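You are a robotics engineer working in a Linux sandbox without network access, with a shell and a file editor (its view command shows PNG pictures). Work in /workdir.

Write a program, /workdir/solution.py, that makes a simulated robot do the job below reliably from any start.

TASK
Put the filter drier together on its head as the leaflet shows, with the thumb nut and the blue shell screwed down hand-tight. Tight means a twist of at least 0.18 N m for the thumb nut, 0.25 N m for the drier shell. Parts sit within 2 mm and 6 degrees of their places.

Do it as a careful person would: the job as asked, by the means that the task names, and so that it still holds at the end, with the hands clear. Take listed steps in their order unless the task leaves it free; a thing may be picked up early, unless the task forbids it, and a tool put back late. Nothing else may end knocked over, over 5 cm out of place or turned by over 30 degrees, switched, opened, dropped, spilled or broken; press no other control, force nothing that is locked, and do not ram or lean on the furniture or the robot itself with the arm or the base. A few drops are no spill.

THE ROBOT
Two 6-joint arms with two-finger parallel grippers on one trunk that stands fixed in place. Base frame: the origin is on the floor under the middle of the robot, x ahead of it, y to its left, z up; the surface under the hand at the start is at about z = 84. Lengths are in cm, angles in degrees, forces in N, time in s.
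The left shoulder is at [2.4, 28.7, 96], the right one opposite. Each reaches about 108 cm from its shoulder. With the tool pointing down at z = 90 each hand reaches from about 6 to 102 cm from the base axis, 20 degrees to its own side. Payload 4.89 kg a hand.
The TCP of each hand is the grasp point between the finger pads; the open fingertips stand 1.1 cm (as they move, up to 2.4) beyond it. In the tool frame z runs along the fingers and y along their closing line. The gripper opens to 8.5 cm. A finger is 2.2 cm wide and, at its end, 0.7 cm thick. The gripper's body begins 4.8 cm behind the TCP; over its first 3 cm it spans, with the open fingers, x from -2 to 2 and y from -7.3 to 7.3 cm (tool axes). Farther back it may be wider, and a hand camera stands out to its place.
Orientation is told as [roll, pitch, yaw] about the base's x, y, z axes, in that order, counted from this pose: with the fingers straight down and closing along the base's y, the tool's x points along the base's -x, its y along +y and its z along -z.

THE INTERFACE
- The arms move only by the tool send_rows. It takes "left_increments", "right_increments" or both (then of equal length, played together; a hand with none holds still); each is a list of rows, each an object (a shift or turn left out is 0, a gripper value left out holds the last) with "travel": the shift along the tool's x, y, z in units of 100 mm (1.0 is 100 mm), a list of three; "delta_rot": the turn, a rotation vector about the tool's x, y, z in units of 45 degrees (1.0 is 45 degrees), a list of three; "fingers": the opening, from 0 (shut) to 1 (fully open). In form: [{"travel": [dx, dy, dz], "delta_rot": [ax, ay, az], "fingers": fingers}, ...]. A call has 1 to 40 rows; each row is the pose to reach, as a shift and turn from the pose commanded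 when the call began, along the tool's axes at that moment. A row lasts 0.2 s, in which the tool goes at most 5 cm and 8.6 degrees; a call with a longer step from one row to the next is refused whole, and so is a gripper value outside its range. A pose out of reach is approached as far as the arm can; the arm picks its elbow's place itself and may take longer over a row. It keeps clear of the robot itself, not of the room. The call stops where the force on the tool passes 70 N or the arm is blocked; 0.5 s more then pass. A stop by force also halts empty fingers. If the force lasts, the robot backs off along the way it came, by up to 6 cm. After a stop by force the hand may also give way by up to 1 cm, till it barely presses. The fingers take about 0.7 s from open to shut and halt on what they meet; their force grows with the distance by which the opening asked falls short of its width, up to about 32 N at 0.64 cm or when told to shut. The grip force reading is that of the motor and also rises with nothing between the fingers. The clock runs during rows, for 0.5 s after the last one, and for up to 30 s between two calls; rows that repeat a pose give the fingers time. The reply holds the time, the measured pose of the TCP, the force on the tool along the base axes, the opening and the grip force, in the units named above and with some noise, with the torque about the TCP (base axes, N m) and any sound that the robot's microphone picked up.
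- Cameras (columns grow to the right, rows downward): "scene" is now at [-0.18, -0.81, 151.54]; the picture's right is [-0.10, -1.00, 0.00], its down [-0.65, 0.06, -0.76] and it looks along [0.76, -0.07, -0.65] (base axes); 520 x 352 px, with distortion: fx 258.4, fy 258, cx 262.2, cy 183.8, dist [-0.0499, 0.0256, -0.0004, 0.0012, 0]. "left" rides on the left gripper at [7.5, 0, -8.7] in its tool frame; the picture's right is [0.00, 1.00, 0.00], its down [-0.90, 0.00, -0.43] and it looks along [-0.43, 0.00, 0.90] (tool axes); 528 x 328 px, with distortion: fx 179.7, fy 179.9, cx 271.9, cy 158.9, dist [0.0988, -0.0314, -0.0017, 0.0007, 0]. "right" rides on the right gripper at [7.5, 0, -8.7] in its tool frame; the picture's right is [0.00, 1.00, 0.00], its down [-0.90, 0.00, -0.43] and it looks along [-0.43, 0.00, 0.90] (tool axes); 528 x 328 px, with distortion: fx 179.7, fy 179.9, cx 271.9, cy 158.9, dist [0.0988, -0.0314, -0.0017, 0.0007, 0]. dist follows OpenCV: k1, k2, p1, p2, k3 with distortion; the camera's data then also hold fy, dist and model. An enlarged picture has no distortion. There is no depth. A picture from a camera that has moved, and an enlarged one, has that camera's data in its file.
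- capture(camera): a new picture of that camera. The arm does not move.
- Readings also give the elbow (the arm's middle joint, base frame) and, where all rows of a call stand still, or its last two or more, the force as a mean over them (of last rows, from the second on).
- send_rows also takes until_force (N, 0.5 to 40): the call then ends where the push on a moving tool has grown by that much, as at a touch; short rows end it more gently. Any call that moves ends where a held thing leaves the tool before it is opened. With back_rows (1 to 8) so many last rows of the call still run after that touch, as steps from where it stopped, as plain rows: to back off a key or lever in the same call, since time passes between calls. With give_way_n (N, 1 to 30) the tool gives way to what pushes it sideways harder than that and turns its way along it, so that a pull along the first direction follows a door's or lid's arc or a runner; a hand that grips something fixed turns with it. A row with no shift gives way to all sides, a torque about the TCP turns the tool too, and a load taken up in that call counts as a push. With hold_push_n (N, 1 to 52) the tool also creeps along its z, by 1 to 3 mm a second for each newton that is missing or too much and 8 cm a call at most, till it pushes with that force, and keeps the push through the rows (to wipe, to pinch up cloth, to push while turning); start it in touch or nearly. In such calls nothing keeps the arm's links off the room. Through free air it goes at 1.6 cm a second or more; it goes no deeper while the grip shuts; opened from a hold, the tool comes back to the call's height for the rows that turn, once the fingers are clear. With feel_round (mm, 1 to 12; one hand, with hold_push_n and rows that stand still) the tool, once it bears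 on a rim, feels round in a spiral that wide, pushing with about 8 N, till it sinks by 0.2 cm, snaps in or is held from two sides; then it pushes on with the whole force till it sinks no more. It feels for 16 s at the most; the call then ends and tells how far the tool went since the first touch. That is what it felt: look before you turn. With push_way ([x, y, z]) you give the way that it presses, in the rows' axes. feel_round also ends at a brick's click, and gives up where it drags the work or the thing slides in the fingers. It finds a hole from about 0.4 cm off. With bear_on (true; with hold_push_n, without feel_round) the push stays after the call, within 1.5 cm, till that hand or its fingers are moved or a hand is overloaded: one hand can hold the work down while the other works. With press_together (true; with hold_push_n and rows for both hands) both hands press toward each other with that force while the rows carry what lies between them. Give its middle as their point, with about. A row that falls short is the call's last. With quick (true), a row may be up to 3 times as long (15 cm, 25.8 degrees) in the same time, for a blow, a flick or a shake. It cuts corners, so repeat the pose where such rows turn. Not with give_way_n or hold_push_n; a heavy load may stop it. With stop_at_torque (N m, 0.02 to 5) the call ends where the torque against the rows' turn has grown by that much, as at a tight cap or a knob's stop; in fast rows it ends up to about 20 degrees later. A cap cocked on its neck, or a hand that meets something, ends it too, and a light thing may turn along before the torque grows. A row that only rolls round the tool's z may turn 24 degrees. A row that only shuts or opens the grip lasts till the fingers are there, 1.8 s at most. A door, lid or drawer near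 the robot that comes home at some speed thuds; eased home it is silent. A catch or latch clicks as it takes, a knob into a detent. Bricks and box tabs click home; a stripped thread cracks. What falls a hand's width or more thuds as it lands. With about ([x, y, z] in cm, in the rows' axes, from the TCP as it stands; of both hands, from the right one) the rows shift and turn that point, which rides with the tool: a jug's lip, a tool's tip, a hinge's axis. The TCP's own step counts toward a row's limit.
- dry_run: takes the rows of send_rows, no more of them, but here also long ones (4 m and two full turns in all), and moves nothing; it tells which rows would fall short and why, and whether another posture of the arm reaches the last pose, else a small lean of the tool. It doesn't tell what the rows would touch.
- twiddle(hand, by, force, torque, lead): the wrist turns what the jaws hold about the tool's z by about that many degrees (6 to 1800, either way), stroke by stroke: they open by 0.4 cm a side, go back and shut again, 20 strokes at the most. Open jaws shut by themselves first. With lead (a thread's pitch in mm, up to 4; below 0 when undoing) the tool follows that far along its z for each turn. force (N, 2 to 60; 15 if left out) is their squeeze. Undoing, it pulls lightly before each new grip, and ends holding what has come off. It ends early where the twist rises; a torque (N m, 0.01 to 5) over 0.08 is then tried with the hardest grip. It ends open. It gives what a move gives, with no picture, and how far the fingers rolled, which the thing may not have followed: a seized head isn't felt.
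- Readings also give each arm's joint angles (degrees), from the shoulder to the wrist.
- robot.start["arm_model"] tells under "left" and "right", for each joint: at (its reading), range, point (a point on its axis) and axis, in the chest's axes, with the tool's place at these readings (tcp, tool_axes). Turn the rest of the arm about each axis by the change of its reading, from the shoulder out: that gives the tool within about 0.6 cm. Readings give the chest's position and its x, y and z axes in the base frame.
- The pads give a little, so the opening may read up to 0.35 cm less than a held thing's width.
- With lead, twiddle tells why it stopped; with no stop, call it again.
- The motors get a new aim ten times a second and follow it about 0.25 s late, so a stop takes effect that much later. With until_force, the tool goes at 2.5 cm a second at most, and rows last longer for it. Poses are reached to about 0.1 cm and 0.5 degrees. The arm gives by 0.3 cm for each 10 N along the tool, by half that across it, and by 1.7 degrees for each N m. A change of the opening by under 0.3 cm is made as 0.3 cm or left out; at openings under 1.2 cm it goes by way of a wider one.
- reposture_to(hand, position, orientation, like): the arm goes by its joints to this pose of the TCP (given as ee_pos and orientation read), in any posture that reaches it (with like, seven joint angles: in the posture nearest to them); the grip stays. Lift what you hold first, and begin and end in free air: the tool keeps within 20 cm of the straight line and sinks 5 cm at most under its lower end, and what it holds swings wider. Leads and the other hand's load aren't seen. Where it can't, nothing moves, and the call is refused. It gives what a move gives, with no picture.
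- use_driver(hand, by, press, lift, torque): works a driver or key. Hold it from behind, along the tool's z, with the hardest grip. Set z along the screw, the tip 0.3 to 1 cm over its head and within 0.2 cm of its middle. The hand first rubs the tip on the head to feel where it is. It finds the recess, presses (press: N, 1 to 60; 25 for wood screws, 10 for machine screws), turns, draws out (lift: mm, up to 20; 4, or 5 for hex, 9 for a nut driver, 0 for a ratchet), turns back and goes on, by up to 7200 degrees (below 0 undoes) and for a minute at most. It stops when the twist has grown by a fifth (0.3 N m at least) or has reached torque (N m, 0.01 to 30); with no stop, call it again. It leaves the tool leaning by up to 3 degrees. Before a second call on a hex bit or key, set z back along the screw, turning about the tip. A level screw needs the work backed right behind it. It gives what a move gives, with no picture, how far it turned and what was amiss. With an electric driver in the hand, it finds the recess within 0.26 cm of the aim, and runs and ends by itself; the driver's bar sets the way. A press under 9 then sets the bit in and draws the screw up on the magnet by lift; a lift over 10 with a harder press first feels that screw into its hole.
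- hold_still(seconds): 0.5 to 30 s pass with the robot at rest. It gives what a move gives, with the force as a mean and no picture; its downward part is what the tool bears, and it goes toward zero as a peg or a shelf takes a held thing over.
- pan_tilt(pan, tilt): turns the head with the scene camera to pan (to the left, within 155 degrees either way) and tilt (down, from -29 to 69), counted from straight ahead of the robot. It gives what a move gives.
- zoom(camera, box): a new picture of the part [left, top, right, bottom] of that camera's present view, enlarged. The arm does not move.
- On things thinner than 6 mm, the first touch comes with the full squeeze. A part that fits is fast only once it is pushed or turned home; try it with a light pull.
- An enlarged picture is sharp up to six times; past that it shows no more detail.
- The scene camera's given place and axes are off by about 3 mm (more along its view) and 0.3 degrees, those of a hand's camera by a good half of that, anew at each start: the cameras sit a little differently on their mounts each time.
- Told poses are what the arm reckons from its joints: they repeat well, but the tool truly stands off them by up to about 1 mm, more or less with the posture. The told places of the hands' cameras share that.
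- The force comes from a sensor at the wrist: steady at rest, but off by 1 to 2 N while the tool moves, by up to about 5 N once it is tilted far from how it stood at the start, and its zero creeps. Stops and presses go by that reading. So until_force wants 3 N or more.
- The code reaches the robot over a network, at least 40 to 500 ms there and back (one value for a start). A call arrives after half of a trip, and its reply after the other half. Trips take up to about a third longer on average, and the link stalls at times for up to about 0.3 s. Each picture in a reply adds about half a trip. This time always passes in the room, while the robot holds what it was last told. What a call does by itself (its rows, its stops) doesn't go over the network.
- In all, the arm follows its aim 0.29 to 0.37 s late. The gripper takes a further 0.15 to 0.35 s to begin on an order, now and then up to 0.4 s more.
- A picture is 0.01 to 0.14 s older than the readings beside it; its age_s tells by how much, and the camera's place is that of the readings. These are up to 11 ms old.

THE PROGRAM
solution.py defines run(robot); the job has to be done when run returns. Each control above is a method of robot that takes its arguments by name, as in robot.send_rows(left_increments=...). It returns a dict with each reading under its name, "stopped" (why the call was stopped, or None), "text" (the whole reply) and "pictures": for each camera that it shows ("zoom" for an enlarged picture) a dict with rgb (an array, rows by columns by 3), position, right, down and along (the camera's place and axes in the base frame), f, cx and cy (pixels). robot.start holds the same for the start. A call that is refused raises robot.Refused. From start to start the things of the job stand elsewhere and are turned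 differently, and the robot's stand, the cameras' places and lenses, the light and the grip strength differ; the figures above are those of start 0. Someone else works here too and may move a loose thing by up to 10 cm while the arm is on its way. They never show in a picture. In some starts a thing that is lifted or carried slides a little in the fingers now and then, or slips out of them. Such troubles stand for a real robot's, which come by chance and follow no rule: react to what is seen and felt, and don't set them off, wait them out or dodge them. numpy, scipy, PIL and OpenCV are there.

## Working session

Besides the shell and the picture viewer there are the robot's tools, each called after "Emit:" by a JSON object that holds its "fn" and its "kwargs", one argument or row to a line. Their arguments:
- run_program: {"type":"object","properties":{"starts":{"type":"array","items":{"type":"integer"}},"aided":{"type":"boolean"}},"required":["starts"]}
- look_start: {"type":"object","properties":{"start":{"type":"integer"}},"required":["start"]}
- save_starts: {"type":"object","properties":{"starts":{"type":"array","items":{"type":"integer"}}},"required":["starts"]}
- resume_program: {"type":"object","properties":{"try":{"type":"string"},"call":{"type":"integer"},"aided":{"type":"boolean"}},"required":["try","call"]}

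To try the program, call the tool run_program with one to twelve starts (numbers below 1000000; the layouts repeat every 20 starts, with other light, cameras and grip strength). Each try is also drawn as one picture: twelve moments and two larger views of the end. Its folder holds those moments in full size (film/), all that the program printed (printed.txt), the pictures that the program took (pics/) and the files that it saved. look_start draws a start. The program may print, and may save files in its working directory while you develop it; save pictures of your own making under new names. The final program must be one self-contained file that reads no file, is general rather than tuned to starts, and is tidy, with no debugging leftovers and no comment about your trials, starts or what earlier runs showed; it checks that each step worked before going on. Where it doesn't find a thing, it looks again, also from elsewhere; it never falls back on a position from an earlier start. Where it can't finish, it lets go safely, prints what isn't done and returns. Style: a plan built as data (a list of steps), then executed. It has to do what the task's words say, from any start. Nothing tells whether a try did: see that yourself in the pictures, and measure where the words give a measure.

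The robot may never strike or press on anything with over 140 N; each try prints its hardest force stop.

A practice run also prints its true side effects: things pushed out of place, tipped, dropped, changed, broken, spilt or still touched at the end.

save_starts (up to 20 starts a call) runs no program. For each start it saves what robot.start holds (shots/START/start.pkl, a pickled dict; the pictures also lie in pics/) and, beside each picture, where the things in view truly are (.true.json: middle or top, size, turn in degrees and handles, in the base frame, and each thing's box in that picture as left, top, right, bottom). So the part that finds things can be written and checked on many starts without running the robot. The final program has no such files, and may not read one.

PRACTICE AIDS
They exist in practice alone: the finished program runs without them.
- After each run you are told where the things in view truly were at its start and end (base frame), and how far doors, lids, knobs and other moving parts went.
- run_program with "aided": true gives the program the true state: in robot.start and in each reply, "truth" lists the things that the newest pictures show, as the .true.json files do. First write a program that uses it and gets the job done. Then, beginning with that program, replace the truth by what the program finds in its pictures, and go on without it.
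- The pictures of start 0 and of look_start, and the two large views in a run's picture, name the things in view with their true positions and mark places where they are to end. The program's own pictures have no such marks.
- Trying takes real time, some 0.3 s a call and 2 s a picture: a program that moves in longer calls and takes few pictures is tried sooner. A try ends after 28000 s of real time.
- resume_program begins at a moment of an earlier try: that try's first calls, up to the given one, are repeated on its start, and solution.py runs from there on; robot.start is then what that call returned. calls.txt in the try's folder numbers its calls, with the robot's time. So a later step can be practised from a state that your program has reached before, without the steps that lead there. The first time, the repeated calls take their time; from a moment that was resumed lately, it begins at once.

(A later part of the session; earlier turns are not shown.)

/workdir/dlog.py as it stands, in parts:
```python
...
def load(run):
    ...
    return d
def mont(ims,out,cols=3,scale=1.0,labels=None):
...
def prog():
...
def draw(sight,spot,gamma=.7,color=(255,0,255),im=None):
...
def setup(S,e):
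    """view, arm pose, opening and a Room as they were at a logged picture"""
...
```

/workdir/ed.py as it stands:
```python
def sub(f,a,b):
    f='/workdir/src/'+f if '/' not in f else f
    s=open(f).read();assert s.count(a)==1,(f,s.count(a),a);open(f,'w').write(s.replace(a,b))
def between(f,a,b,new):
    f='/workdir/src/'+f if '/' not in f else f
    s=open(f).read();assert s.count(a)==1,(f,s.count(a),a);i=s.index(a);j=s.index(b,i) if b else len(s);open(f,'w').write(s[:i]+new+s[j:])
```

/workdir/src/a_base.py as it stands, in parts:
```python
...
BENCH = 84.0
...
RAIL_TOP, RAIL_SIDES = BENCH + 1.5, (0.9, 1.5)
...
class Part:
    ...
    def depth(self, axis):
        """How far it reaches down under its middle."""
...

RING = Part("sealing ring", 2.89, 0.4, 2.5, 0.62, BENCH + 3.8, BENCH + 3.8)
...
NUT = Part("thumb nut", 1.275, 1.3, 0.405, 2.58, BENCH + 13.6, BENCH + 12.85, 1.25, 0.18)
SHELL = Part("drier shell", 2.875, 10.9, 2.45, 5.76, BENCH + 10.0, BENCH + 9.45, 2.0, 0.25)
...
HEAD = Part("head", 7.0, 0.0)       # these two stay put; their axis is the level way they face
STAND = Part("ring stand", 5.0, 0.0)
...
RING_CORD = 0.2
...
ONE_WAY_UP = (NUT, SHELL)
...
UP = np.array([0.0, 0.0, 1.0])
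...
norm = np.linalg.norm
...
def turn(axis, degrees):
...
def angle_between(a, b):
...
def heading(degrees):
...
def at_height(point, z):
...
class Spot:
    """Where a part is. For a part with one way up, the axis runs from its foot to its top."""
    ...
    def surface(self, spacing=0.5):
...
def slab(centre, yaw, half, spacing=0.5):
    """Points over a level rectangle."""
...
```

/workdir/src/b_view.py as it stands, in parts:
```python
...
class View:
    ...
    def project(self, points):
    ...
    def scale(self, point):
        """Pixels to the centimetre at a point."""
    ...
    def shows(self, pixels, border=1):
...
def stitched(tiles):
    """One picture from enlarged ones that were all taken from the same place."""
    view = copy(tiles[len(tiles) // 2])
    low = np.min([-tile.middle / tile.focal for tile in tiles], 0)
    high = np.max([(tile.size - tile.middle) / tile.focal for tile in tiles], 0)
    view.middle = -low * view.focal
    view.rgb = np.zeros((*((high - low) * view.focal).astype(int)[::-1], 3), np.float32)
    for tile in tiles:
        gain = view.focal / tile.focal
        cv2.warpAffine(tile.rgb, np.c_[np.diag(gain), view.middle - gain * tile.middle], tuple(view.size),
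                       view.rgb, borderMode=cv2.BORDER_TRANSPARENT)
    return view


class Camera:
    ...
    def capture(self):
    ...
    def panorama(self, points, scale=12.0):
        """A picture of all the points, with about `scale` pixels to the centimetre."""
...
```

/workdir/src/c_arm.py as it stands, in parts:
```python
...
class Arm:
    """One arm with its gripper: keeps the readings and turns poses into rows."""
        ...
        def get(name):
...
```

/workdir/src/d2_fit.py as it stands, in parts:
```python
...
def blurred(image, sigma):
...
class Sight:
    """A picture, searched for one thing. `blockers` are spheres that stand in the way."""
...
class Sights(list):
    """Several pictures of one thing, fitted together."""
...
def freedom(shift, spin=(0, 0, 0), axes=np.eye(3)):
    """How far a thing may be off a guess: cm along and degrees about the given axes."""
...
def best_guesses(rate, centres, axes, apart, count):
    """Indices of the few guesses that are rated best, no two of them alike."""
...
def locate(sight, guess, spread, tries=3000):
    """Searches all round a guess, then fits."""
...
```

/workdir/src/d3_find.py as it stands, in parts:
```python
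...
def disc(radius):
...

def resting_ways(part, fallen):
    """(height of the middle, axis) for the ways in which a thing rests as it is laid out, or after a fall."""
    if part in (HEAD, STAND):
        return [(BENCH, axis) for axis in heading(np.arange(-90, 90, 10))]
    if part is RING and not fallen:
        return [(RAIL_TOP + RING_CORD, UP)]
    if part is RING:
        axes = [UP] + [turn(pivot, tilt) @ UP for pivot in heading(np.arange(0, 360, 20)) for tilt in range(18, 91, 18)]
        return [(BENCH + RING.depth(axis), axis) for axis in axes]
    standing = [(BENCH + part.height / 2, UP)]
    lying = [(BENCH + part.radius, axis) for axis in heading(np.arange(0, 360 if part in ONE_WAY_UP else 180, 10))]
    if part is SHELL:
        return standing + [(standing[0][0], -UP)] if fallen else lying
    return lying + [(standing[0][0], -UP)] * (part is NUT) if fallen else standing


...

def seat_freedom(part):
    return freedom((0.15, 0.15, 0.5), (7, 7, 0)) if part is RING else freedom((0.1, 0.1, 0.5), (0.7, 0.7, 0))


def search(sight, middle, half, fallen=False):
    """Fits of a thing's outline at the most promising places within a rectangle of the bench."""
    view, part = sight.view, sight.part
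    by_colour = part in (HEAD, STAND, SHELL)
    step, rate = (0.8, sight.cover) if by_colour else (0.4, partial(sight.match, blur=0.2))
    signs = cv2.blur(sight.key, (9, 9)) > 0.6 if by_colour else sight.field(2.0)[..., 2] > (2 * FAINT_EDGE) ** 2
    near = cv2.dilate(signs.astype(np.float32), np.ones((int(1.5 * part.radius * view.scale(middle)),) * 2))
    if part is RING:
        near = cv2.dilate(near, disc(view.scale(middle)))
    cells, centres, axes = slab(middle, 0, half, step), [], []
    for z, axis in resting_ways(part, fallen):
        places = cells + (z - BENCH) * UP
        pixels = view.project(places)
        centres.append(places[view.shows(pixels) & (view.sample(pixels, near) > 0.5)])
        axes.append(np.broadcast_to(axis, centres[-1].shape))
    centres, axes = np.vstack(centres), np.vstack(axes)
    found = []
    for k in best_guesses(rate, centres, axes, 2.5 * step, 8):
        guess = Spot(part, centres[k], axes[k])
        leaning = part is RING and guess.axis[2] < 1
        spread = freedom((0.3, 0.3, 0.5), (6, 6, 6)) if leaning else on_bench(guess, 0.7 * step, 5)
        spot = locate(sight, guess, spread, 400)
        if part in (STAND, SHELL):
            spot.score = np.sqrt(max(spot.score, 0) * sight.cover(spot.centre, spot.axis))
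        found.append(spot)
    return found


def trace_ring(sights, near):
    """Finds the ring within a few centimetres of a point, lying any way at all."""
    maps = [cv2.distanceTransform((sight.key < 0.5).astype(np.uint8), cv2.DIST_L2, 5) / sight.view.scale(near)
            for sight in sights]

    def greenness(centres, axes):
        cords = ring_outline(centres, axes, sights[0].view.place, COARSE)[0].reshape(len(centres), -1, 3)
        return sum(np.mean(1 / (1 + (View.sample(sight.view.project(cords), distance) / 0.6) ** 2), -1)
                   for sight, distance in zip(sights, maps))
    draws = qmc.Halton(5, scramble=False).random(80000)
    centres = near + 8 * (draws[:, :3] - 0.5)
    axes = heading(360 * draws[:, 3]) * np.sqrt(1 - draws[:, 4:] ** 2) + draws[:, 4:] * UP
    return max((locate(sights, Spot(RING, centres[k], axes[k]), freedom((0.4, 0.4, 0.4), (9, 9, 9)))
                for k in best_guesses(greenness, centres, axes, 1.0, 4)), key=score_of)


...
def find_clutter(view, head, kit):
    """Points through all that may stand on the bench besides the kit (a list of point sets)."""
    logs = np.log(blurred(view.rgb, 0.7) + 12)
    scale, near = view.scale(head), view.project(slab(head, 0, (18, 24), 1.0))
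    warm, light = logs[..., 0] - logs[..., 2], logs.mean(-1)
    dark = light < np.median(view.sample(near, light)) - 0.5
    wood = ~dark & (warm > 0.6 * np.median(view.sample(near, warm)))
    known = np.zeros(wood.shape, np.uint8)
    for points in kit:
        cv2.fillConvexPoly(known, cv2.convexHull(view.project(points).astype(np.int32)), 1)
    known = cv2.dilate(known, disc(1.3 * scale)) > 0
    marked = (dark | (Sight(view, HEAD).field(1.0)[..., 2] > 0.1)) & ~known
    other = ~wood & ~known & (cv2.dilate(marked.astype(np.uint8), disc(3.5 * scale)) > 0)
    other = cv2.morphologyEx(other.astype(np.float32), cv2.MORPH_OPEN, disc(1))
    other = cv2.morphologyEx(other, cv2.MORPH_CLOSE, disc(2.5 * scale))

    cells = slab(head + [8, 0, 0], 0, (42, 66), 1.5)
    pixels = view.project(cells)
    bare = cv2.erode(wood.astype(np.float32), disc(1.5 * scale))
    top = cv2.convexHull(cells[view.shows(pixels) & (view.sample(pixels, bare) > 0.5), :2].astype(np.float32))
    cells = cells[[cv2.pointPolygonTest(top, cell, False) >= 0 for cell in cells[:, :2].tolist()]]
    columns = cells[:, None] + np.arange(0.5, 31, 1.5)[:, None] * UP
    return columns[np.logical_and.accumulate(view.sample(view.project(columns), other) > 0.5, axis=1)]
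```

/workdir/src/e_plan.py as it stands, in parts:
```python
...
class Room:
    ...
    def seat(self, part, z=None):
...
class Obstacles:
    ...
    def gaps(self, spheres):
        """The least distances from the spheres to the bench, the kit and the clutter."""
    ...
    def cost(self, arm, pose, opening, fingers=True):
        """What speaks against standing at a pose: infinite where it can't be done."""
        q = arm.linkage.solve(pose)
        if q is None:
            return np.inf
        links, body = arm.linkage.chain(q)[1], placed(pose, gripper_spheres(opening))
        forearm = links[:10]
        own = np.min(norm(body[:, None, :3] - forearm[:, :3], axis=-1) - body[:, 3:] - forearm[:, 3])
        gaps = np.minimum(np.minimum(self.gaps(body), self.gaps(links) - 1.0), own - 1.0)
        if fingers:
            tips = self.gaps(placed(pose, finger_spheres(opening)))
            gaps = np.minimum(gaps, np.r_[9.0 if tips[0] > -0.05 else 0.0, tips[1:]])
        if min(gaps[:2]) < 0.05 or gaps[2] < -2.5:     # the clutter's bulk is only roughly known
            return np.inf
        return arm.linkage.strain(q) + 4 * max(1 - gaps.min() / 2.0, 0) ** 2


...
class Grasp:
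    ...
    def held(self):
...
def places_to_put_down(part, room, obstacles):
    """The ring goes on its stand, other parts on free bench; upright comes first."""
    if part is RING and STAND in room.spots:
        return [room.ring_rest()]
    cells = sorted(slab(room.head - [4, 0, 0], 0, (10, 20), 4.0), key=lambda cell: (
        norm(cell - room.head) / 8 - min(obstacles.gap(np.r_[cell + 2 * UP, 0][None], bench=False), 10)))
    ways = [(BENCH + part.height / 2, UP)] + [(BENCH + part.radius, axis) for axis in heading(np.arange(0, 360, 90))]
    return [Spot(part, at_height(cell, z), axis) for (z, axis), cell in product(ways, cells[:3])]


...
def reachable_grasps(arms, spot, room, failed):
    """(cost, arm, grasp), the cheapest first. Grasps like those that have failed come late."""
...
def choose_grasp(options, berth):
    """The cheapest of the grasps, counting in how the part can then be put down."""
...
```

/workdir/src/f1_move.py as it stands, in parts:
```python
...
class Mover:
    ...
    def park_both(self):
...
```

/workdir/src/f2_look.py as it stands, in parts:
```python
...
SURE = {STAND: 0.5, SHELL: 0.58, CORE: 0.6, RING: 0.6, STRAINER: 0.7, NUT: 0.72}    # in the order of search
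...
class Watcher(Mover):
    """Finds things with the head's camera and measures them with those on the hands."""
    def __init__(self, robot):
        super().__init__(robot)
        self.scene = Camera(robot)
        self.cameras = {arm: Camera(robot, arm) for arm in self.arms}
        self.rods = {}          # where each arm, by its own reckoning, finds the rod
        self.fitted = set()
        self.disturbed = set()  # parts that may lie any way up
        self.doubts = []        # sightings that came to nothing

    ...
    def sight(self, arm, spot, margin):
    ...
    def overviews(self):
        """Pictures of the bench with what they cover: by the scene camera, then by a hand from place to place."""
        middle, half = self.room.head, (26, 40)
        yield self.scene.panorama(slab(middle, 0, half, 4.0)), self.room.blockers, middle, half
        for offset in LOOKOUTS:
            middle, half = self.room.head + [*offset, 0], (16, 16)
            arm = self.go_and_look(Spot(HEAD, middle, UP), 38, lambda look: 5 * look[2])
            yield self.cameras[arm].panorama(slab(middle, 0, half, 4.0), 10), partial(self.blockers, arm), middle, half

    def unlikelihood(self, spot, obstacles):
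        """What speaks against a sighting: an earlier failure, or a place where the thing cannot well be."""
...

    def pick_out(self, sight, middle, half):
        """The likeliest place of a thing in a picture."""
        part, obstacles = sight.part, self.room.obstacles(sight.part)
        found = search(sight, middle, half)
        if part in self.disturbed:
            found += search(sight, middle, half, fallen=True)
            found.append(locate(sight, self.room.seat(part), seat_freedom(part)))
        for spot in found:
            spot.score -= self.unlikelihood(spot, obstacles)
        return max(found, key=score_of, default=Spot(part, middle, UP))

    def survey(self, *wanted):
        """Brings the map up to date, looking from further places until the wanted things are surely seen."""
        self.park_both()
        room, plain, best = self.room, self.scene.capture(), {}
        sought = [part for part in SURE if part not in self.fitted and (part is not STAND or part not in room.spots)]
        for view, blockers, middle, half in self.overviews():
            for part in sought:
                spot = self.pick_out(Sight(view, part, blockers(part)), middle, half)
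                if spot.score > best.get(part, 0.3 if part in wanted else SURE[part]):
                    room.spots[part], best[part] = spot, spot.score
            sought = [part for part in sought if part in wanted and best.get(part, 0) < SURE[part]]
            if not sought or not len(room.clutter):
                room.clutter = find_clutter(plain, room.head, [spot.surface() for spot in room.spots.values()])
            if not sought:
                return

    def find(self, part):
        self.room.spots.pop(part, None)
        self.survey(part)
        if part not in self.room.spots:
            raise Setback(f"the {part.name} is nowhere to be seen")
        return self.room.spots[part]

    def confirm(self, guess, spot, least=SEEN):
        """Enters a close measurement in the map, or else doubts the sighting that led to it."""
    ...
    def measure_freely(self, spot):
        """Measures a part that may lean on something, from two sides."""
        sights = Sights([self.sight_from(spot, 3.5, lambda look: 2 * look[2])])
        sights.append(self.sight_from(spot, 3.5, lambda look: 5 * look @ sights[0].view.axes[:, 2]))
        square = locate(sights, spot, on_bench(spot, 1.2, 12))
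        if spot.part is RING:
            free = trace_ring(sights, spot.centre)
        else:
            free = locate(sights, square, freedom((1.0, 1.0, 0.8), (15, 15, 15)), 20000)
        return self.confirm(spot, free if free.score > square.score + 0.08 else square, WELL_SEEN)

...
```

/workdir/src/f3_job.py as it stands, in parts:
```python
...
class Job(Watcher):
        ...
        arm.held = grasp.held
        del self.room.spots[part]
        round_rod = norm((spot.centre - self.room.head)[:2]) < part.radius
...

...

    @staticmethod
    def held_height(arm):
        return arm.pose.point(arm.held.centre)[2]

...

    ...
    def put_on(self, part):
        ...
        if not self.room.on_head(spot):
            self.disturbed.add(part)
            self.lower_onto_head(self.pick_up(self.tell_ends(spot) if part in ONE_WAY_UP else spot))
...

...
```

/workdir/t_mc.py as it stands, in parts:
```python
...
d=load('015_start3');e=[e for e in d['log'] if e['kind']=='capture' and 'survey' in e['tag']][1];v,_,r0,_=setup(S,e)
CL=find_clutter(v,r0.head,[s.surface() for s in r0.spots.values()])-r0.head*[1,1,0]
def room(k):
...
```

View /workdir/v/clut.png

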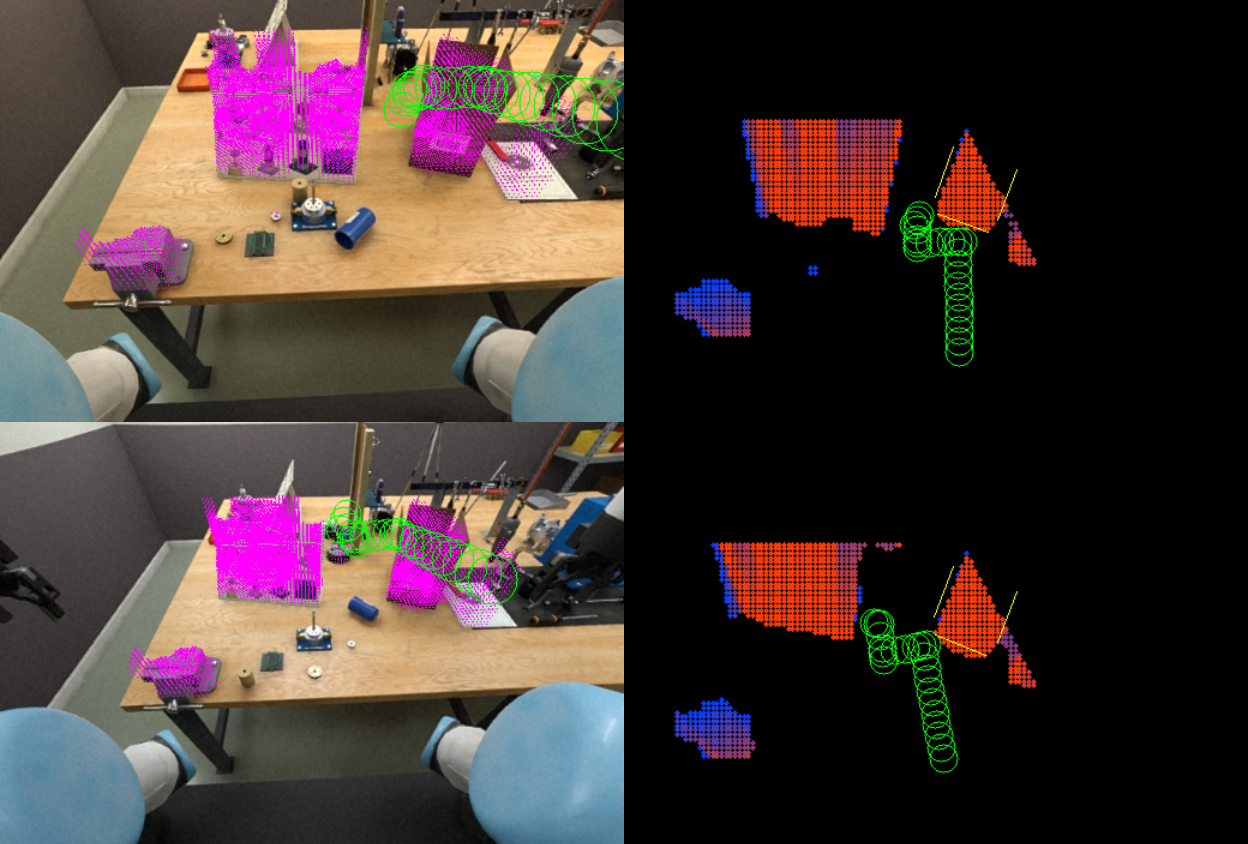

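```bash
cd /workdir && python3 - <<'E'
from ed import *
sub('b_view.py','''    @staticmethod
    def sample(''','''    def paste(self, other):
        """Draws in an enlarged picture that was taken from the same place."""
        gain = self.focal / other.focal
        cv2.warpAffine(other.rgb, np.c_[np.diag(gain), self.middle - gain * other.middle], tuple(self.size),
                       self.rgb, borderMode=cv2.BORDER_TRANSPARENT)

    def silhouettes(self, things):
        """Where the picture shows the things, each given as points."""
        mask = np.zeros(self.rgb.shape[:2], np.uint8)
        for points in things:
            cv2.fillConvexPoly(mask, cv2.convexHull(self.project(points).astype(np.int32)), 1)
        return mask

    @staticmethod
    def sample(''')
sub('b_view.py','''        gain = view.focal / tile.focal
        cv2.warpAffine(tile.rgb, np.c_[np.diag(gain), view.middle - gain * tile.middle], tuple(view.size),
                       view.rgb, borderMode=cv2.BORDER_TRANSPARENT)
''','''        view.paste(tile)
''')
sub('d3_find.py','''    known = np.zeros(wood.shape, np.uint8)
    for points in kit:
        cv2.fillConvexPoly(known, cv2.convexHull(view.project(points).astype(np.int32)), 1)
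    known = cv2.dilate(known, disc(1.3 * scale)) > 0
''','''    known = cv2.dilate(view.silhouettes(kit), disc(1.3 * scale)) > 0
''')
between('d3_find.py','def resting_ways','def seat_freedom','''class Changes:
    """Where a part can have got to: where the bench looks otherwise than before, or things hid it."""

    def __init__(self, view, before, things, reach):
        old = copy(view)
        old.rgb = view.rgb.copy()
        old.paste(before)
        ratio = np.log((blurred(view.rgb, 2.0) + 12) / (blurred(old.rgb, 2.0) + 12))
        changed = abs(ratio - np.median(ratio, (0, 1))).max(-1) > 0.17
        self.view = view
        self.mask = cv2.dilate(changed.astype(np.uint8), disc(reach)) | view.silhouettes(things)

    def allow(self, points):
        pixels = self.view.project(points)
        return (self.view.sample(pixels, self.mask) > 0) | ~self.view.shows(pixels)


def leaning_axes(*tilts):
    return [turn(pivot, tilt) @ UP for pivot, tilt in product(heading(np.arange(0, 360, 20)), tilts)]


def resting_ways(part, fallen):
    """(height of the middle, axis) for the ways in which a thing rests as it is laid out, or after a fall."""
    if part in (HEAD, STAND):
        return [(BENCH, axis) for axis in heading(np.arange(-90, 90, 10))]
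    if part is RING and not fallen:
        return [(RAIL_TOP + RING_CORD, UP)]
    if part is RING:
        return [(BENCH + RING.depth(axis), axis) for axis in [UP] + leaning_axes(18, 36, 54, 72, 90)]
    standing = [(BENCH + part.height / 2, axis) for axis in ([UP, -UP] if fallen and part in ONE_WAY_UP else [UP])]
    lying = [(BENCH + part.radius, axis) for axis in heading(np.arange(0, 360 if part in ONE_WAY_UP else 180, 10))]
    if not fallen:
        return lying if part is SHELL else standing
    return standing + lying + [(BENCH + 1.08, axis) for axis in leaning_axes(44) if part is NUT]


def on_bench(spot, shift, spin=8):
    """The freedom of a thing that rests as the spot says."""
    return freedom((shift, shift, 0.03), (0, 0, spin * (abs(spot.axis[2]) < 0.9)))


''')
sub('d3_find.py','''def search(sight, middle, half, fallen=False):
    """Fits of a thing's outline at the most promising places within a rectangle of the bench."""''','''def search(sight, middle, half, changes=None):
    """Fits of a thing's outline at the most promising places within a rectangle of the bench.

    The thing is sought as it is laid out; given `changes`, as it may have fallen there.
    """''')
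sub('d3_find.py','''    for z, axis in resting_ways(part, fallen):
        places = cells + (z - BENCH) * UP
''','''    for z, axis in resting_ways(part, fallen=changes is not None):
        places = cells + (z - BENCH) * UP
        places = places[changes.allow(places)] if changes else places
''')
sub('f2_look.py','''        self.disturbed = set()  # parts that may lie any way up
''','''        self.overview = None    # the bench as the scene camera last saw it
        self.disturbed = {}     # parts that may lie any way up, each with the bench as it was before
''')
between('f2_look.py','    def pick_out','    def find(self, part)','''    def pick_out(self, sight, middle, half):
        """The likeliest place of a thing in a picture."""
        part, obstacles = sight.part, self.room.obstacles(sight.part)
        found = search(sight, middle, half)
        if part in self.disturbed:
            changes = Changes(self.overview, *self.disturbed[part], part.radius * self.overview.scale(middle))
            for spot in found:
                spot.score -= 0.4 * (not changes.allow(spot.centre))
            found += search(sight, middle, half, changes)
            found.append(locate(sight, self.room.seat(part), seat_freedom(part)))
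        for spot in found:
            spot.score -= self.unlikelihood(spot, obstacles)
        return max(found, key=score_of, default=Spot(part, middle, UP))

    def survey(self, *wanted):
        """Brings the map up to date, looking from further places until the wanted things are surely seen."""
        self.park_both()
        room, plain, best = self.room, self.scene.capture(), {}
        sought = [part for part in SURE if part not in self.fitted and (part is not STAND or part not in room.spots)]
        for view, blockers, middle, half in self.overviews():
            for part in sought:
                spot = self.pick_out(Sight(view, part, blockers(part)), middle, half)
                if spot.score > best.get(part, 0.3 if part in wanted else SURE[part]):
                    room.spots[part], best[part] = spot, spot.score
            sought = [part for part in sought if part in wanted and best.get(part, 0) < SURE[part]]
            if not sought or not len(room.clutter):
                room.clutter = find_clutter(plain, room.head, [spot.surface() for spot in room.spots.values()])
            if not sought:
                return

    def note_disturbed(self, part):
        things = [spot.surface() for thing, spot in self.room.spots.items() if thing is not STAND]
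        self.disturbed.setdefault(part, (self.overview, things))

''')
sub('f2_look.py','''        yield self.scene.panorama(slab(middle, 0, half, 4.0)), self.room.blockers, middle, half
''','''        self.overview = self.scene.panorama(slab(middle, 0, half, 4.0))
        yield self.overview, self.room.blockers, middle, half
''')
sub('f3_job.py','self.disturbed.add(part)','self.note_disturbed(part)')
sub('e_plan.py','''self.gaps(links) - 1.0), own - 1.0)''','''self.gaps(links) - [1.0, 1.0, 2.0]), own - 1.0)''')
sub('e_plan.py','''    """The ring goes on its stand, other parts on free bench; upright comes first."""''','''    """The ring goes on its stand, other parts on free bench: upright, else lying, else upside down."""''')
sub('e_plan.py','''    ways = [(BENCH + part.height / 2, UP)] + [(BENCH + part.radius, axis) for axis in heading(np.arange(0, 360, 90))]
''','''    axes = [UP, *heading(np.arange(0, 360, 90)), -UP]
''')
sub('e_plan.py','''    return [Spot(part, at_height(cell, z), axis) for (z, axis), cell in product(ways, cells[:3])]''','''    return [Spot(part, at_height(cell, BENCH + part.depth(axis)), axis) for axis, cell in product(axes, cells[:3])]''')
E
cat > t_b.py <<'E'
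from dlog import *
import pickle,time
S=prog()
class R: pass
def panos(d):
    out=[];cur=[]
    for e in d['log']:
        if e['cam']=='scene' and e['kind']=='zoom' and 'survey' in e['tag']: cur.append(e)
        elif cur: out.append((cur[-1],S.stitched([setup(S,x)[0] for x in cur])));cur=[]
    return out
for run,b,k,part in (('025_start2',1,4,S.NUT),('025_start14',1,5,S.NUT),('025_start9',1,3,S.NUT),('025_start6',1,2,S.NUT),('024_start21',3,4,S.CORE),('023_start4',1,2,S.RING),('023_start7',1,2,S.RING),('023_start10',1,2,S.RING),('023_start13',6,7,S.CORE)):
    d=load(run);P=panos(d);e,v=P[k];room=setup(S,e)[2];t=e['truth'][part.name]
    after=[x for x in d['log'] if x['n']>P[b][0]['n']][0];r0=setup(S,after)[2]
    w=S.Watcher.__new__(S.Watcher);w.room=r0;w.overview=P[b][1];w.disturbed={};w.doubts=[];w.note_disturbed(part);w.room=room;w.overview=v
    t0=time.time();f=w.pick_out(S.Sight(v,part,room.blockers(part)),room.head,(26,40))
    print(run,'true',t['centre'],t['tilt'],'found',f.centre,f.axis,round(f.score,2),round(time.time()-t0,1))
    if part is S.NUT and f.score>.5:
      rob=R();rob.start=pickle.load(open(f'shots/{run.split("start")[1]}/start.pkl','rb'));arms=[S.Arm(rob,s) for s in('left','right')]
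      room.spots[part]=f;opts=S.reachable_grasps(arms,f,room,[]);print('  options',len(opts))
      for bb in (S.berth_on_head,S.berth_on_bench):
        arm,gr=S.choose_grasp(opts,S.partial(bb,room=room,obstacles=room.obstacles(part)))
        print('   ',bb.__name__,arm and (arm.side,round(gr.cost,1),gr.pose.R[:,2],gr.held.centre,gr.held.axis),round(time.time()-t0,1))
E
python3 t_b.py
```

```text
025_start2 true [66.4, -14.4, 85.3] 90 found [ 65.78 -14.17  85.08] [-0.68 -0.12  0.72] 0.67 6.0
  options 96
    berth_on_head ('left', 0.0, array([ 0.68,  0.12, -0.72]), array([-0.  , -0.  ,  1.95]), array([-0., -0., -1.])) 6.7
    berth_on_bench ('left', 0.0, array([ 0.68,  0.12, -0.72]), array([-0.  , -0.  ,  1.95]), array([-0., -0., -1.])) 6.8
025_start14 true [74.4, 9.3, 85.1] 45 found [75.4  16.54 85.08] [ 0.68 -0.12  0.72] 0.67 5.1
  options 18
    berth_on_head ('left', 0.7, array([-0.39,  0.13, -0.91]), array([ 0.1 , -0.  ,  2.29]), array([-0.34,  0.  , -0.94])) 5.4
    berth_on_bench ('left', 0.7, array([-0.39,  0.13, -0.91]), array([ 0.1 , -0.  ,  2.29]), array([-0.34,  0.  , -0.94])) 5.5
025_start9 true [51.4, 6.4, 84.9] 166 found [51.8   6.34 85.08] [-0.68 -0.12  0.72] 0.79 6.9
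  options 56
    berth_on_head ('left', 1.0, array([ 0.23,  0.26, -0.94]), array([-0.33,  0.  ,  2.33]), array([ 0.5 ,  0.  , -0.87])) 8.2
    berth_on_bench ('left', 1.0, array([ 0.23,  0.26, -0.94]), array([-0.33,  0.  ,  2.33]), array([ 0.5 ,  0.  , -0.87])) 8.3
025_start6 true [47.2, -1.7, 1.3] 90 found [65.07 -9.74 85.08] [0.69 0.08 0.72] 0.52 5.0
  options 0
    berth_on_head None 5.4
    berth_on_bench None 5.4
024_start21 true [94.0, 67.0, 3.0] 0 found [56.2  -0.13 86.08] [-0.08  1.    0.  ] 0.44 4.2
023_start4 true [66.2, -8.9, 88.4] 39 found [68.4  -9.05 86.43] [ 0.71 -0.39  0.59] -0.02 3.6
023_start7 true [70.2, 3.5, 88.6] 26 found [73.74  3.8  85.08] [-0.01  0.32  0.95] 0.51 3.1
023_start10 true [52.3, 4.3, 86.9] 90 found [52.22  4.29 86.91] [-0.01  1.    0.02] 0.54 2.5
023_start13 true [57.7, 6.3, 86.1] 90 found [57.73  6.58 86.08] [-0.13  0.99  0.  ] 0.63 3.1
```

```bash
cd /workdir && python3 - <<'E'
from ed import *
sub('d3_find.py','''def trace_ring(''','''def find_resting(sights, near):
    """Finds a part within a few centimetres of a sighting, resting as that says or in any other of its ways."""
    ways = [(near.centre[2], near.axis)] + resting_ways(near.part, fallen=True)
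    cells = slab(at_height(near.centre, 0), 0, (2.4, 2.4), 0.4)
    centres = np.vstack([cells + z * UP for z, _ in ways])
    axes = np.repeat([axis for _, axis in ways], len(cells), axis=0)
    guesses = [Spot(near.part, centres[k], axes[k])
               for k in best_guesses(partial(sights.match, blur=0.2), centres, axes, 1.0, 6)]
    return max((locate(sights, guess, on_bench(guess, 0.4, 6), 400) for guess in [near] + guesses), key=score_of)


def trace_ring(''')
sub('f2_look.py','square = locate(sights, spot, on_bench(spot, 1.2, 12))','square = find_resting(sights, spot)')
sub('f2_look.py','''            changes = Changes(self.overview, *self.disturbed[part], part.radius * self.overview.scale(middle))
''','''            before, spots = self.disturbed[part]
            unseen = [spots[part]] if sight.view is self.overview else spots.values()
            changes = Changes(self.overview, before, unseen, part.radius * self.overview.scale(middle))
''')
between('f2_look.py','    def note_disturbed','    def find(self, part)','')
sub('f3_job.py','self.note_disturbed(part)','self.disturbed.setdefault(part, (self.overview, dict(self.room.spots)))')
sub('d3_find.py','view.silhouettes(things)\n','view.silhouettes(unseen)\n')
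sub('d3_find.py','before, things, reach)','before, unseen, reach)')
sub('d3_find.py','''where the bench looks otherwise than before, or things hid it."""''','''where the bench looks otherwise than before, or the `unseen` spots hid it."""''')
sub('b_view.py','''    def silhouettes(self, things):
        """Where the picture shows the things, each given as points."""
        mask = np.zeros(self.rgb.shape[:2], np.uint8)
        for points in things:
            cv2.fillConvexPoly(mask, cv2.convexHull(self.project(points).astype(np.int32)), 1)''','''    def silhouettes(self, spots):
        """A mask of where the picture shows things at the spots."""
        mask = np.zeros(self.rgb.shape[:2], np.uint8)
        for spot in spots:
            cv2.fillConvexPoly(mask, cv2.convexHull(self.project(spot.surface()).astype(np.int32)), 1)''')
sub('f2_look.py','find_clutter(plain, room.head, [spot.surface() for spot in room.spots.values()])','find_clutter(plain, room.head, room.spots.values())')
sub('d3_find.py','besides the kit (a list of point sets).','besides the spots of the kit.')
sub('./t_b.py','w.note_disturbed(part);','w.disturbed[part]=(w.overview,dict(r0.spots));')
E
grep -n "find_clutter" *.py | grep -v "^solution" | cut -c1-60; python3 t_b.py
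cat > t_c.py <<'E'
from dlog import *
import time,glob
S=prog()
for run in ['025_start2','025_start9','025_start14','023_start13','023_start2','024_start22','024_start23','018_start3','018_start5']:
    d=load(run);L=[e for e in d['log'] if 'measure_freely' in e['tag']]
    for a,b in zip(L[::2],L[1::2]):
        part=[p for p in S.PARTS if a['tag'].endswith(p.name.split()[-1])][0]
        if part.name not in a['spots']: continue
        g=S.Spot(part,*a['spots'][part.name]);t=b['truth'][part.name]
        sg=S.Sights([S.Sight(setup(S,e)[0],part,setup(S,e)[3](part)) for e in (a,b)]);t0=time.time()
        f=S.find_resting(sg,g);true=np.linalg.norm(g.centre-t['centre'])<3
        if true or f.score>.55: print(run,a['n'],part.name[-5:],'TRUE' if true else 'false',t['tilt'],'|',(f.centre-t['centre']) if true else f.centre,round(S.angle_between(f.axis,S.UP)),round(f.score,2),round(time.time()-t0,1))
E
python3 t_c.py
```

```text
t_mask.py:9:    c=find_clutter(v,h,kit)
t_mc.py:7:CL=find_clutter(v,r0.head,[s.surface() for s in r0
025_start2 true [66.4, -14.4, 85.3] 90 found [ 65.78 -14.17  85.08] [-0.68 -0.12  0.72] 0.67 4.0
  options 96
    berth_on_head ('left', 0.0, array([ 0.68,  0.12, -0.72]), array([-0.  , -0.  ,  1.95]), array([-0., -0., -1.])) 4.7
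    berth_on_bench ('left', 0.0, array([ 0.68,  0.12, -0.72]), array([-0.  , -0.  ,  1.95]), array([-0., -0., -1.])) 4.7
025_start14 true [74.4, 9.3, 85.1] 45 found [74.2   6.61 85.08] [0.68 0.12 0.72] 0.34 4.2
025_start9 true [51.4, 6.4, 84.9] 166 found [51.8   6.34 85.08] [-0.68 -0.12  0.72] 0.79 4.4
  options 56
    berth_on_head ('left', 1.0, array([ 0.23,  0.26, -0.94]), array([-0.33,  0.  ,  2.33]), array([ 0.5 ,  0.  , -0.87])) 5.7
    berth_on_bench ('left', 1.0, array([ 0.23,  0.26, -0.94]), array([-0.33,  0.  ,  2.33]), array([ 0.5 ,  0.  , -0.87])) 5.8
025_start6 true [47.2, -1.7, 1.3] 90 found [ 75.55 -13.74  85.08] [ 0.68 -0.12  0.72] 0.27 3.7
024_start21 true [94.0, 67.0, 3.0] 0 found [47.97 15.48 86.08] [-0.21  0.98  0.  ] 0.12 3.3
023_start4 true [66.2, -8.9, 88.4] 39 found [68.4  -9.05 86.43] [ 0.71 -0.39  0.59] -0.02 3.1
023_start7 true [70.2, 3.5, 88.6] 26 found [73.74  3.8  85.08] [-0.01  0.32  0.95] 0.51 3.5
023_start10 true [52.3, 4.3, 86.9] 90 found [52.22  4.29 86.91] [-0.01  1.    0.02] 0.54 3.2
023_start13 true [57.7, 6.3, 86.1] 90 found [57.73  6.58 86.08] [-0.13  0.99  0.  ] 0.63 3.5
025_start2 78 b nut TRUE 0 | [ 0.01 -0.02 -0.05] 0 0.78 5.6
025_start2 113 b nut TRUE 180 | [0.11 0.02 0.05] 180 0.8 4.8
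025_start2 292 b nut TRUE 90 | [ 0.09 -0.04 -0.02] 90 0.66 3.0
025_start2 325 b nut false 90 | [64.42  0.18 85.27] 90 0.67 2.6
025_start2 390 b nut false 90 | [55.66  3.77 85.28] 90 0.62 5.0
025_start9 78 b nut TRUE 0 | [ 0.01  0.03 -0.04] 0 0.81 3.0
025_start9 112 b nut TRUE 166 | [ 0.11 -0.12 -0.25] 0 0.68 2.9
025_start9 148 b nut TRUE 166 | [ 0.13 -0.2  -0.25] 0 0.65 3.0
025_start9 184 b nut TRUE 166 | [ 0.1  -0.21 -0.35] 0 0.65 3.0
025_start9 216 b nut TRUE 166 | [ 0.08 -0.14 -0.25] 0 0.71 2.6
025_start9 248 b nut TRUE 166 | [ 0.14 -0.17 -0.25] 0 0.7 2.7
025_start9 287 b nut TRUE 166 | [ 0.1  -0.19 -0.24] 0 0.69 3.3
025_start9 357 b nut false 166 | [ 56.31 -16.99  85.28] 90 0.78 4.7
025_start9 419 b nut false 166 | [ 57.08 -16.21  85.27] 90 0.74 2.3
025_start14 65 b nut TRUE 0 | [ 0.1  -0.01 -0.06] 0 0.78 2.8
025_start14 96 b nut TRUE 0 | [ 0.03  0.05 -0.06] 0 0.78 4.2
025_start14 130 b nut TRUE 0 | [ 0.05  0.03 -0.05] 0 0.82 2.9
025_start14 278 b nut false 45 | [65.83 14.27 85.28] 90 0.56 2.8
025_start14 395 b nut false 45 | [65.69 14.27 85.27] 90 0.55 2.6
023_start13 73  ring TRUE 0 | [-0.06  0.05 -0.01] 0 0.91 2.7
023_start13 103  ring TRUE 0 | [-0.07  0.09 -0.  ] 0 0.91 2.9
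023_start13 167 ainer TRUE 0 | [ 0.01  0.02 -0.  ] 0 0.88 2.7
023_start13 226  core TRUE 90 | [ 0.    0.1  -0.02] 90 0.76 1.8
023_start13 363 shell TRUE 90 | [ 0.06  0.21 -0.03] 90 0.89 1.5
023_start2 73  ring false 0 | [49.98  5.31 84.19] 0 0.92 1.3
023_start2 103  ring TRUE 180 | [-0.    0.04 -0.  ] 0 0.9 1.8
023_start2 180 ainer false 0 | [52.3  -2.84 84.59] 0 0.87 2.4
023_start2 242  core TRUE 90 | [ 0.12 -0.06 -0.03] 90 0.68 2.3
023_start2 312 b nut TRUE 180 | [0.06 0.02 0.05] 180 0.77 3.0
023_start2 343 b nut false 180 | [61.86 14.41 84.65] 180 0.74 3.0
023_start2 372 b nut TRUE 0 | [ 0.05  0.04 -0.05] 0 0.81 3.0
023_start2 400 b nut TRUE 180 | [0.01 0.05 0.05] 180 0.77 3.1
023_start2 426 b nut false 180 | [54.12  8.89 84.65] 180 0.73 2.8
024_start22 102 ainer TRUE 0 | [-0.14  0.03  0.  ] 0 0.82 2.1
024_start23 111 ainer TRUE 0 | [ 0.13 -0.01 -0.01] 0 0.86 2.2
024_start23 201 b nut TRUE 0 | [ 0.11  0.   -0.05] 0 0.84 2.8
018_start3 131  core TRUE 0 | [-0.01 -0.12 -0.  ] 0 0.87 2.1
018_start5 136  core TRUE 0 | [ 0.08 -0.2  -0.01] 0 0.8 1.8
```

```bash
cd /workdir && sed -i 's/\[s.surface() for s in r0.spots.values()\]/r0.spots.values()/' t_mc.py && cat > t_d.py <<'E'
exec(open('t_b.py').read().split('for run,b,k')[0])
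ims=[]
for run,b,k,part in (('025_start14',1,5,S.NUT),('025_start2',1,4,S.NUT)):
    d=load(run);P=panos(d);e,v=P[k];room=setup(S,e)[2];t=e['truth'][part.name];c=np.array(t['centre'])
    ch=S.Changes(v,P[b][1],[],part.radius*v.scale(room.head));sg=S.Sight(v,part,room.blockers(part))
    F=S.search(sg,room.head,(26,40),ch)
    for f in F: print(f.centre,f.axis,round(f.score,2))
    G=sorted((S.locate(sg,g,S.on_bench(g,.3,5),400) for g in [S.Spot(part,S.at_height(c,z),a) for z,a in S.resting_ways(part,True)]),key=lambda f:-f.score)
    for f in G[:3]: print('   local',f.centre,f.axis,round(f.score,2))
    p=v.project(c).astype(int);print(v.scale(c))
    for f in [F[0],G[0],G[1]]: ims.append(draw(sg,f)[p[1]-40:p[1]+40,p[0]-40:p[0]+40])
mont(ims,'nuts.png',6,2.5)
E
python3 t_d.py
```

```text
[74.2   6.61 85.08] [0.68 0.12 0.72] 0.59
[76.14  6.57 85.08] [ 0.68 -0.12  0.72] 0.48
[71.03  7.05 84.65] [ 0.  0. -1.] 0.49
[73.05  6.61 85.08] [ 0.69 -0.11  0.72] 0.49
[71.08  6.95 85.08] [-0.68 -0.12  0.72] 0.52
[70.93  8.55 85.28] [-0.01  1.    0.  ] 0.36
[74.27  6.61 85.08] [ 0.61 -0.34  0.72] 0.55
[77.17  7.45 85.09] [0.68 0.13 0.72] 0.36
   local [74.49  9.29 85.08] [0.22 0.66 0.72] 0.6
   local [74.52  9.3  85.08] [0.01 0.69 0.72] 0.42
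   local [74.4   8.59 85.27] [-0.01  1.    0.  ] 0.36
12.02699818406314
[ 65.78 -14.17  85.08] [-0.68 -0.12  0.72] 0.67
[ 65.78 -14.47  85.08] [-0.6   0.35  0.72] 0.65
[51.93 12.74 85.27] [0.02 1.   0.  ] 0.51
[52.29 12.66 85.27] [ 0.3  -0.95  0.  ] 0.66
[48.1  15.29 85.08] [0.69 0.11 0.72] 0.6
[50.75 17.74 85.27] [ 0.34 -0.94  0.  ] 0.65
[51.9  13.45 85.27] [-0.2   0.98  0.  ] 0.65
[53.6  15.68 85.08] [0.68 0.12 0.72] 0.51
   local [ 66.41 -14.32  85.27] [1.   0.01 0.  ] 0.75
   local [ 66.43 -14.31  85.28] [0.99 0.13 0.  ] 0.72
   local [ 66.42 -14.33  85.27] [ 0.99 -0.13  0.  ] 0.69
11.632584727568522
```

View /workdir/v/nuts.png

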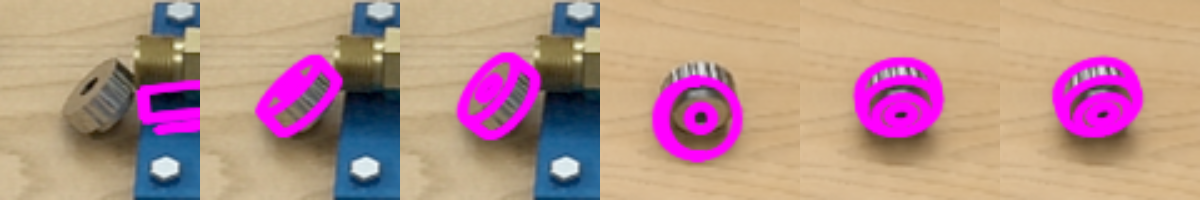

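```bash
cd /workdir && python3 - <<'E'
from ed import *
sub('d3_find.py','''        self.mask = cv2.dilate(changed.astype(np.uint8), disc(reach)) | view.silhouettes(unseen)''','''        self.mask = cv2.erode(cv2.dilate(changed.astype(np.uint8), disc(radius + 3)), disc(radius))
        self.mask |= view.silhouettes(unseen)''')
sub('d3_find.py','before, unseen, reach)','before, unseen, radius)')
E
sed -i 's/if part is S.NUT and f.score>.5:/if 0:/' t_b.py; sed -i "s/('023_start13',6,7,S.CORE))/('023_start13',6,7,S.CORE),('023_start13',1,2,S.RING),('023_start13',4,5,S.STRAINER),('023_start13',10,11,S.SHELL),('023_start2',6,7,S.CORE),('024_start22',2,3,S.STRAINER),('018_start5',3,4,S.CORE))/" t_b.py; python3 t_b.py
```

```text
025_start2 true [66.4, -14.4, 85.3] 90 found [ 65.78 -14.17  85.08] [-0.68 -0.12  0.72] 0.67 3.8
025_start14 true [74.4, 9.3, 85.1] 45 found [71.34  8.56 85.28] [ 0.02 -1.    0.  ] 0.35 4.6
025_start9 true [51.4, 6.4, 84.9] 166 found [51.8   6.34 85.08] [-0.68 -0.12  0.72] 0.79 4.3
025_start6 true [47.2, -1.7, 1.3] 90 found [ 74.15 -14.87  85.28] [0.18 0.98 0.  ] 0.17 3.6
024_start21 true [94.0, 67.0, 3.0] 0 found [59.97 -3.   93.13] [ 0. -0.  1.] 0.11 3.3
023_start4 true [66.2, -8.9, 88.4] 39 found [68.4  -9.05 86.43] [ 0.71 -0.39  0.59] -0.02 2.6
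023_start7 true [70.2, 3.5, 88.6] 26 found [73.74  3.8  85.08] [-0.01  0.32  0.95] 0.51 2.1
023_start10 true [52.3, 4.3, 86.9] 90 found [52.22  4.29 86.91] [-0.01  1.    0.02] 0.54 1.9
023_start13 true [57.7, 6.3, 86.1] 90 found [57.73  6.58 86.08] [-0.13  0.99  0.  ] 0.63 2.6
023_start13 true [51.1, 4.4, 84.2] 0 found [51.19  4.42 84.2 ] [0. 0. 1.] 0.88 2.3
023_start13 true [63.5, 16.9, 84.6] 0 found [63.32 16.82 84.6 ] [0. 0. 1.] 0.78 2.6
023_start13 true [52.4, -12.8, 86.9] 90 found [ 52.21 -12.34  86.88] [-0.97  0.25  0.  ] 0.71 2.5
023_start2 true [48.3, -2.7, 86.1] 90 found [48.57 -2.64 86.08] [0.86 0.51 0.  ] 0.71 2.9
024_start22 true [54.6, -15.5, 84.6] 0 found [ 54.44 -15.62  84.6 ] [0. 0. 1.] 0.8 3.1
018_start5 true [53.3, -2.4, 87.0] 0 found [53.24 -2.56 87.  ] [0. 0. 1.] 0.74 3.1
```

```bash
cd /workdir && sed -i 's/    G=sorted/    mont([ch.mask[p[1]-40:p[1]+40,p[0]-40:p[0]+40]*255 for p in [v.project(c).astype(int)]],"m.png",1,2);print(ch.mask.sum(),ch.allow(c),room.obstacles(part).gaps(S.beads(c-.1,c+.1,.38)),sg.match(c,np.array([.22,.66,.72]),.2),[round(float(sg.match(f.centre,f.axis,.2)),2) for f in F]);continue\n    G=sorted/; s/^mont(ims.*//' t_d.py && python3 t_d.py | head -9
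```

```text
[75.39  6.96 85.08] [0.69 0.1  0.72] 0.54
[70.93  8.55 85.28] [-0.01  1.    0.  ] 0.36
[74.17  6.94 85.08] [0.68 0.12 0.72] 0.51
[71.34  8.56 85.28] [ 0.02 -1.    0.  ] 0.6
[73.32  8.52 85.28] [-0.01  1.    0.  ] 0.48
[72.3   7.33 85.27] [ 0.16 -0.99  0.  ] 0.52
[74.65  7.14 85.08] [ 0.6  -0.35  0.72] 0.47
[72.87  8.54 85.28] [ 0. -1.  0.] 0.54
3469 True [0.62 0.58  inf] 0.3468229620035045 [0.63, 0.6, 0.6, 0.55, 0.54, 0.54, 0.45, 0.49]
```

```bash
cd /workdir && python3 - <<'E'
from ed import *
sub('d3_find.py','''(blurred(view.rgb, 2.0) + 12) / (blurred(old.rgb, 2.0) + 12))''','''(blurred(view.rgb, 2.0) + 35) / (blurred(old.rgb, 2.0) + 35))''')
sub('d3_find.py','.max(-1) > 0.17','.max(-1) > 0.15')
E
cat > t_d.py <<'E'
src=open('t_b.py').read();exec(src.split('for run,b,k')[0]);cases=eval(src.split('for run,b,k,part in ')[1].split(':\n')[0])
ims=[]
for run,b,k,part in cases:
    d=load(run);P=panos(d);e,v=P[k];room=setup(S,e)[2];c=np.array(e['truth'][part.name]['centre'])
    ch=S.Changes(v,P[b][1],[],part.radius*v.scale(room.head))
    if c[2]<80: continue
    im=v.rgb.copy();cs,_=cv2.findContours(ch.mask,cv2.RETR_LIST,cv2.CHAIN_APPROX_NONE);cv2.drawContours(im,cs,-1,(255,0,255),1);p=v.project(c).astype(int)
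    print(run,len(cs),end='; ');ims.append(cv2.getRectSubPix(im,(170,150),(float(p[0]),float(p[1]))))
mont(ims,'nuts.png',7,1)
E
python3 t_d.py; python3 t_b.py
```

```text
025_start2 4; 025_start14 2; 025_start9 1; 023_start4 2; 023_start7 2; 023_start10 2; 023_start13 2; 023_start13 2; 023_start13 1; 023_start13 2; 023_start2 1; 024_start22 1; 018_start5 2; 025_start2 true [66.4, -14.4, 85.3] 90 found [ 65.78 -14.17  85.08] [-0.68 -0.12  0.72] 0.67 2.8
025_start14 true [74.4, 9.3, 85.1] 45 found [71.34  8.56 85.28] [ 0.02 -1.    0.  ] 0.35 2.4
025_start9 true [51.4, 6.4, 84.9] 166 found [51.8   6.34 85.08] [-0.68 -0.12  0.72] 0.79 3.2
025_start6 true [47.2, -1.7, 1.3] 90 found [ 74.15 -14.87  85.28] [0.18 0.98 0.  ] 0.17 2.6
024_start21 true [94.0, 67.0, 3.0] 0 found [59.97 -3.   93.13] [ 0. -0.  1.] 0.11 2.9
023_start4 true [66.2, -8.9, 88.4] 39 found [68.4  -9.05 86.43] [ 0.71 -0.39  0.59] -0.02 4.0
023_start7 true [70.2, 3.5, 88.6] 26 found [73.74  3.8  85.08] [-0.01  0.32  0.95] 0.51 3.7
023_start10 true [52.3, 4.3, 86.9] 90 found [52.22  4.29 86.91] [-0.01  1.    0.02] 0.54 1.8
023_start13 true [57.7, 6.3, 86.1] 90 found [57.73  6.58 86.08] [-0.13  0.99  0.  ] 0.63 2.4
023_start13 true [51.1, 4.4, 84.2] 0 found [51.19  4.42 84.2 ] [0. 0. 1.] 0.88 2.0
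023_start13 true [63.5, 16.9, 84.6] 0 found [63.32 16.82 84.6 ] [0. 0. 1.] 0.78 3.5
023_start13 true [52.4, -12.8, 86.9] 90 found [ 52.21 -12.34  86.88] [-0.97  0.25  0.  ] 0.71 5.3
023_start2 true [48.3, -2.7, 86.1] 90 found [48.57 -2.64 86.08] [0.86 0.51 0.  ] 0.71 5.1
024_start22 true [54.6, -15.5, 84.6] 0 found [ 54.44 -15.62  84.6 ] [0. 0. 1.] 0.8 5.1
018_start5 true [53.3, -2.4, 87.0] 0 found [53.24 -2.56 87.  ] [0. 0. 1.] 0.74 3.5
```

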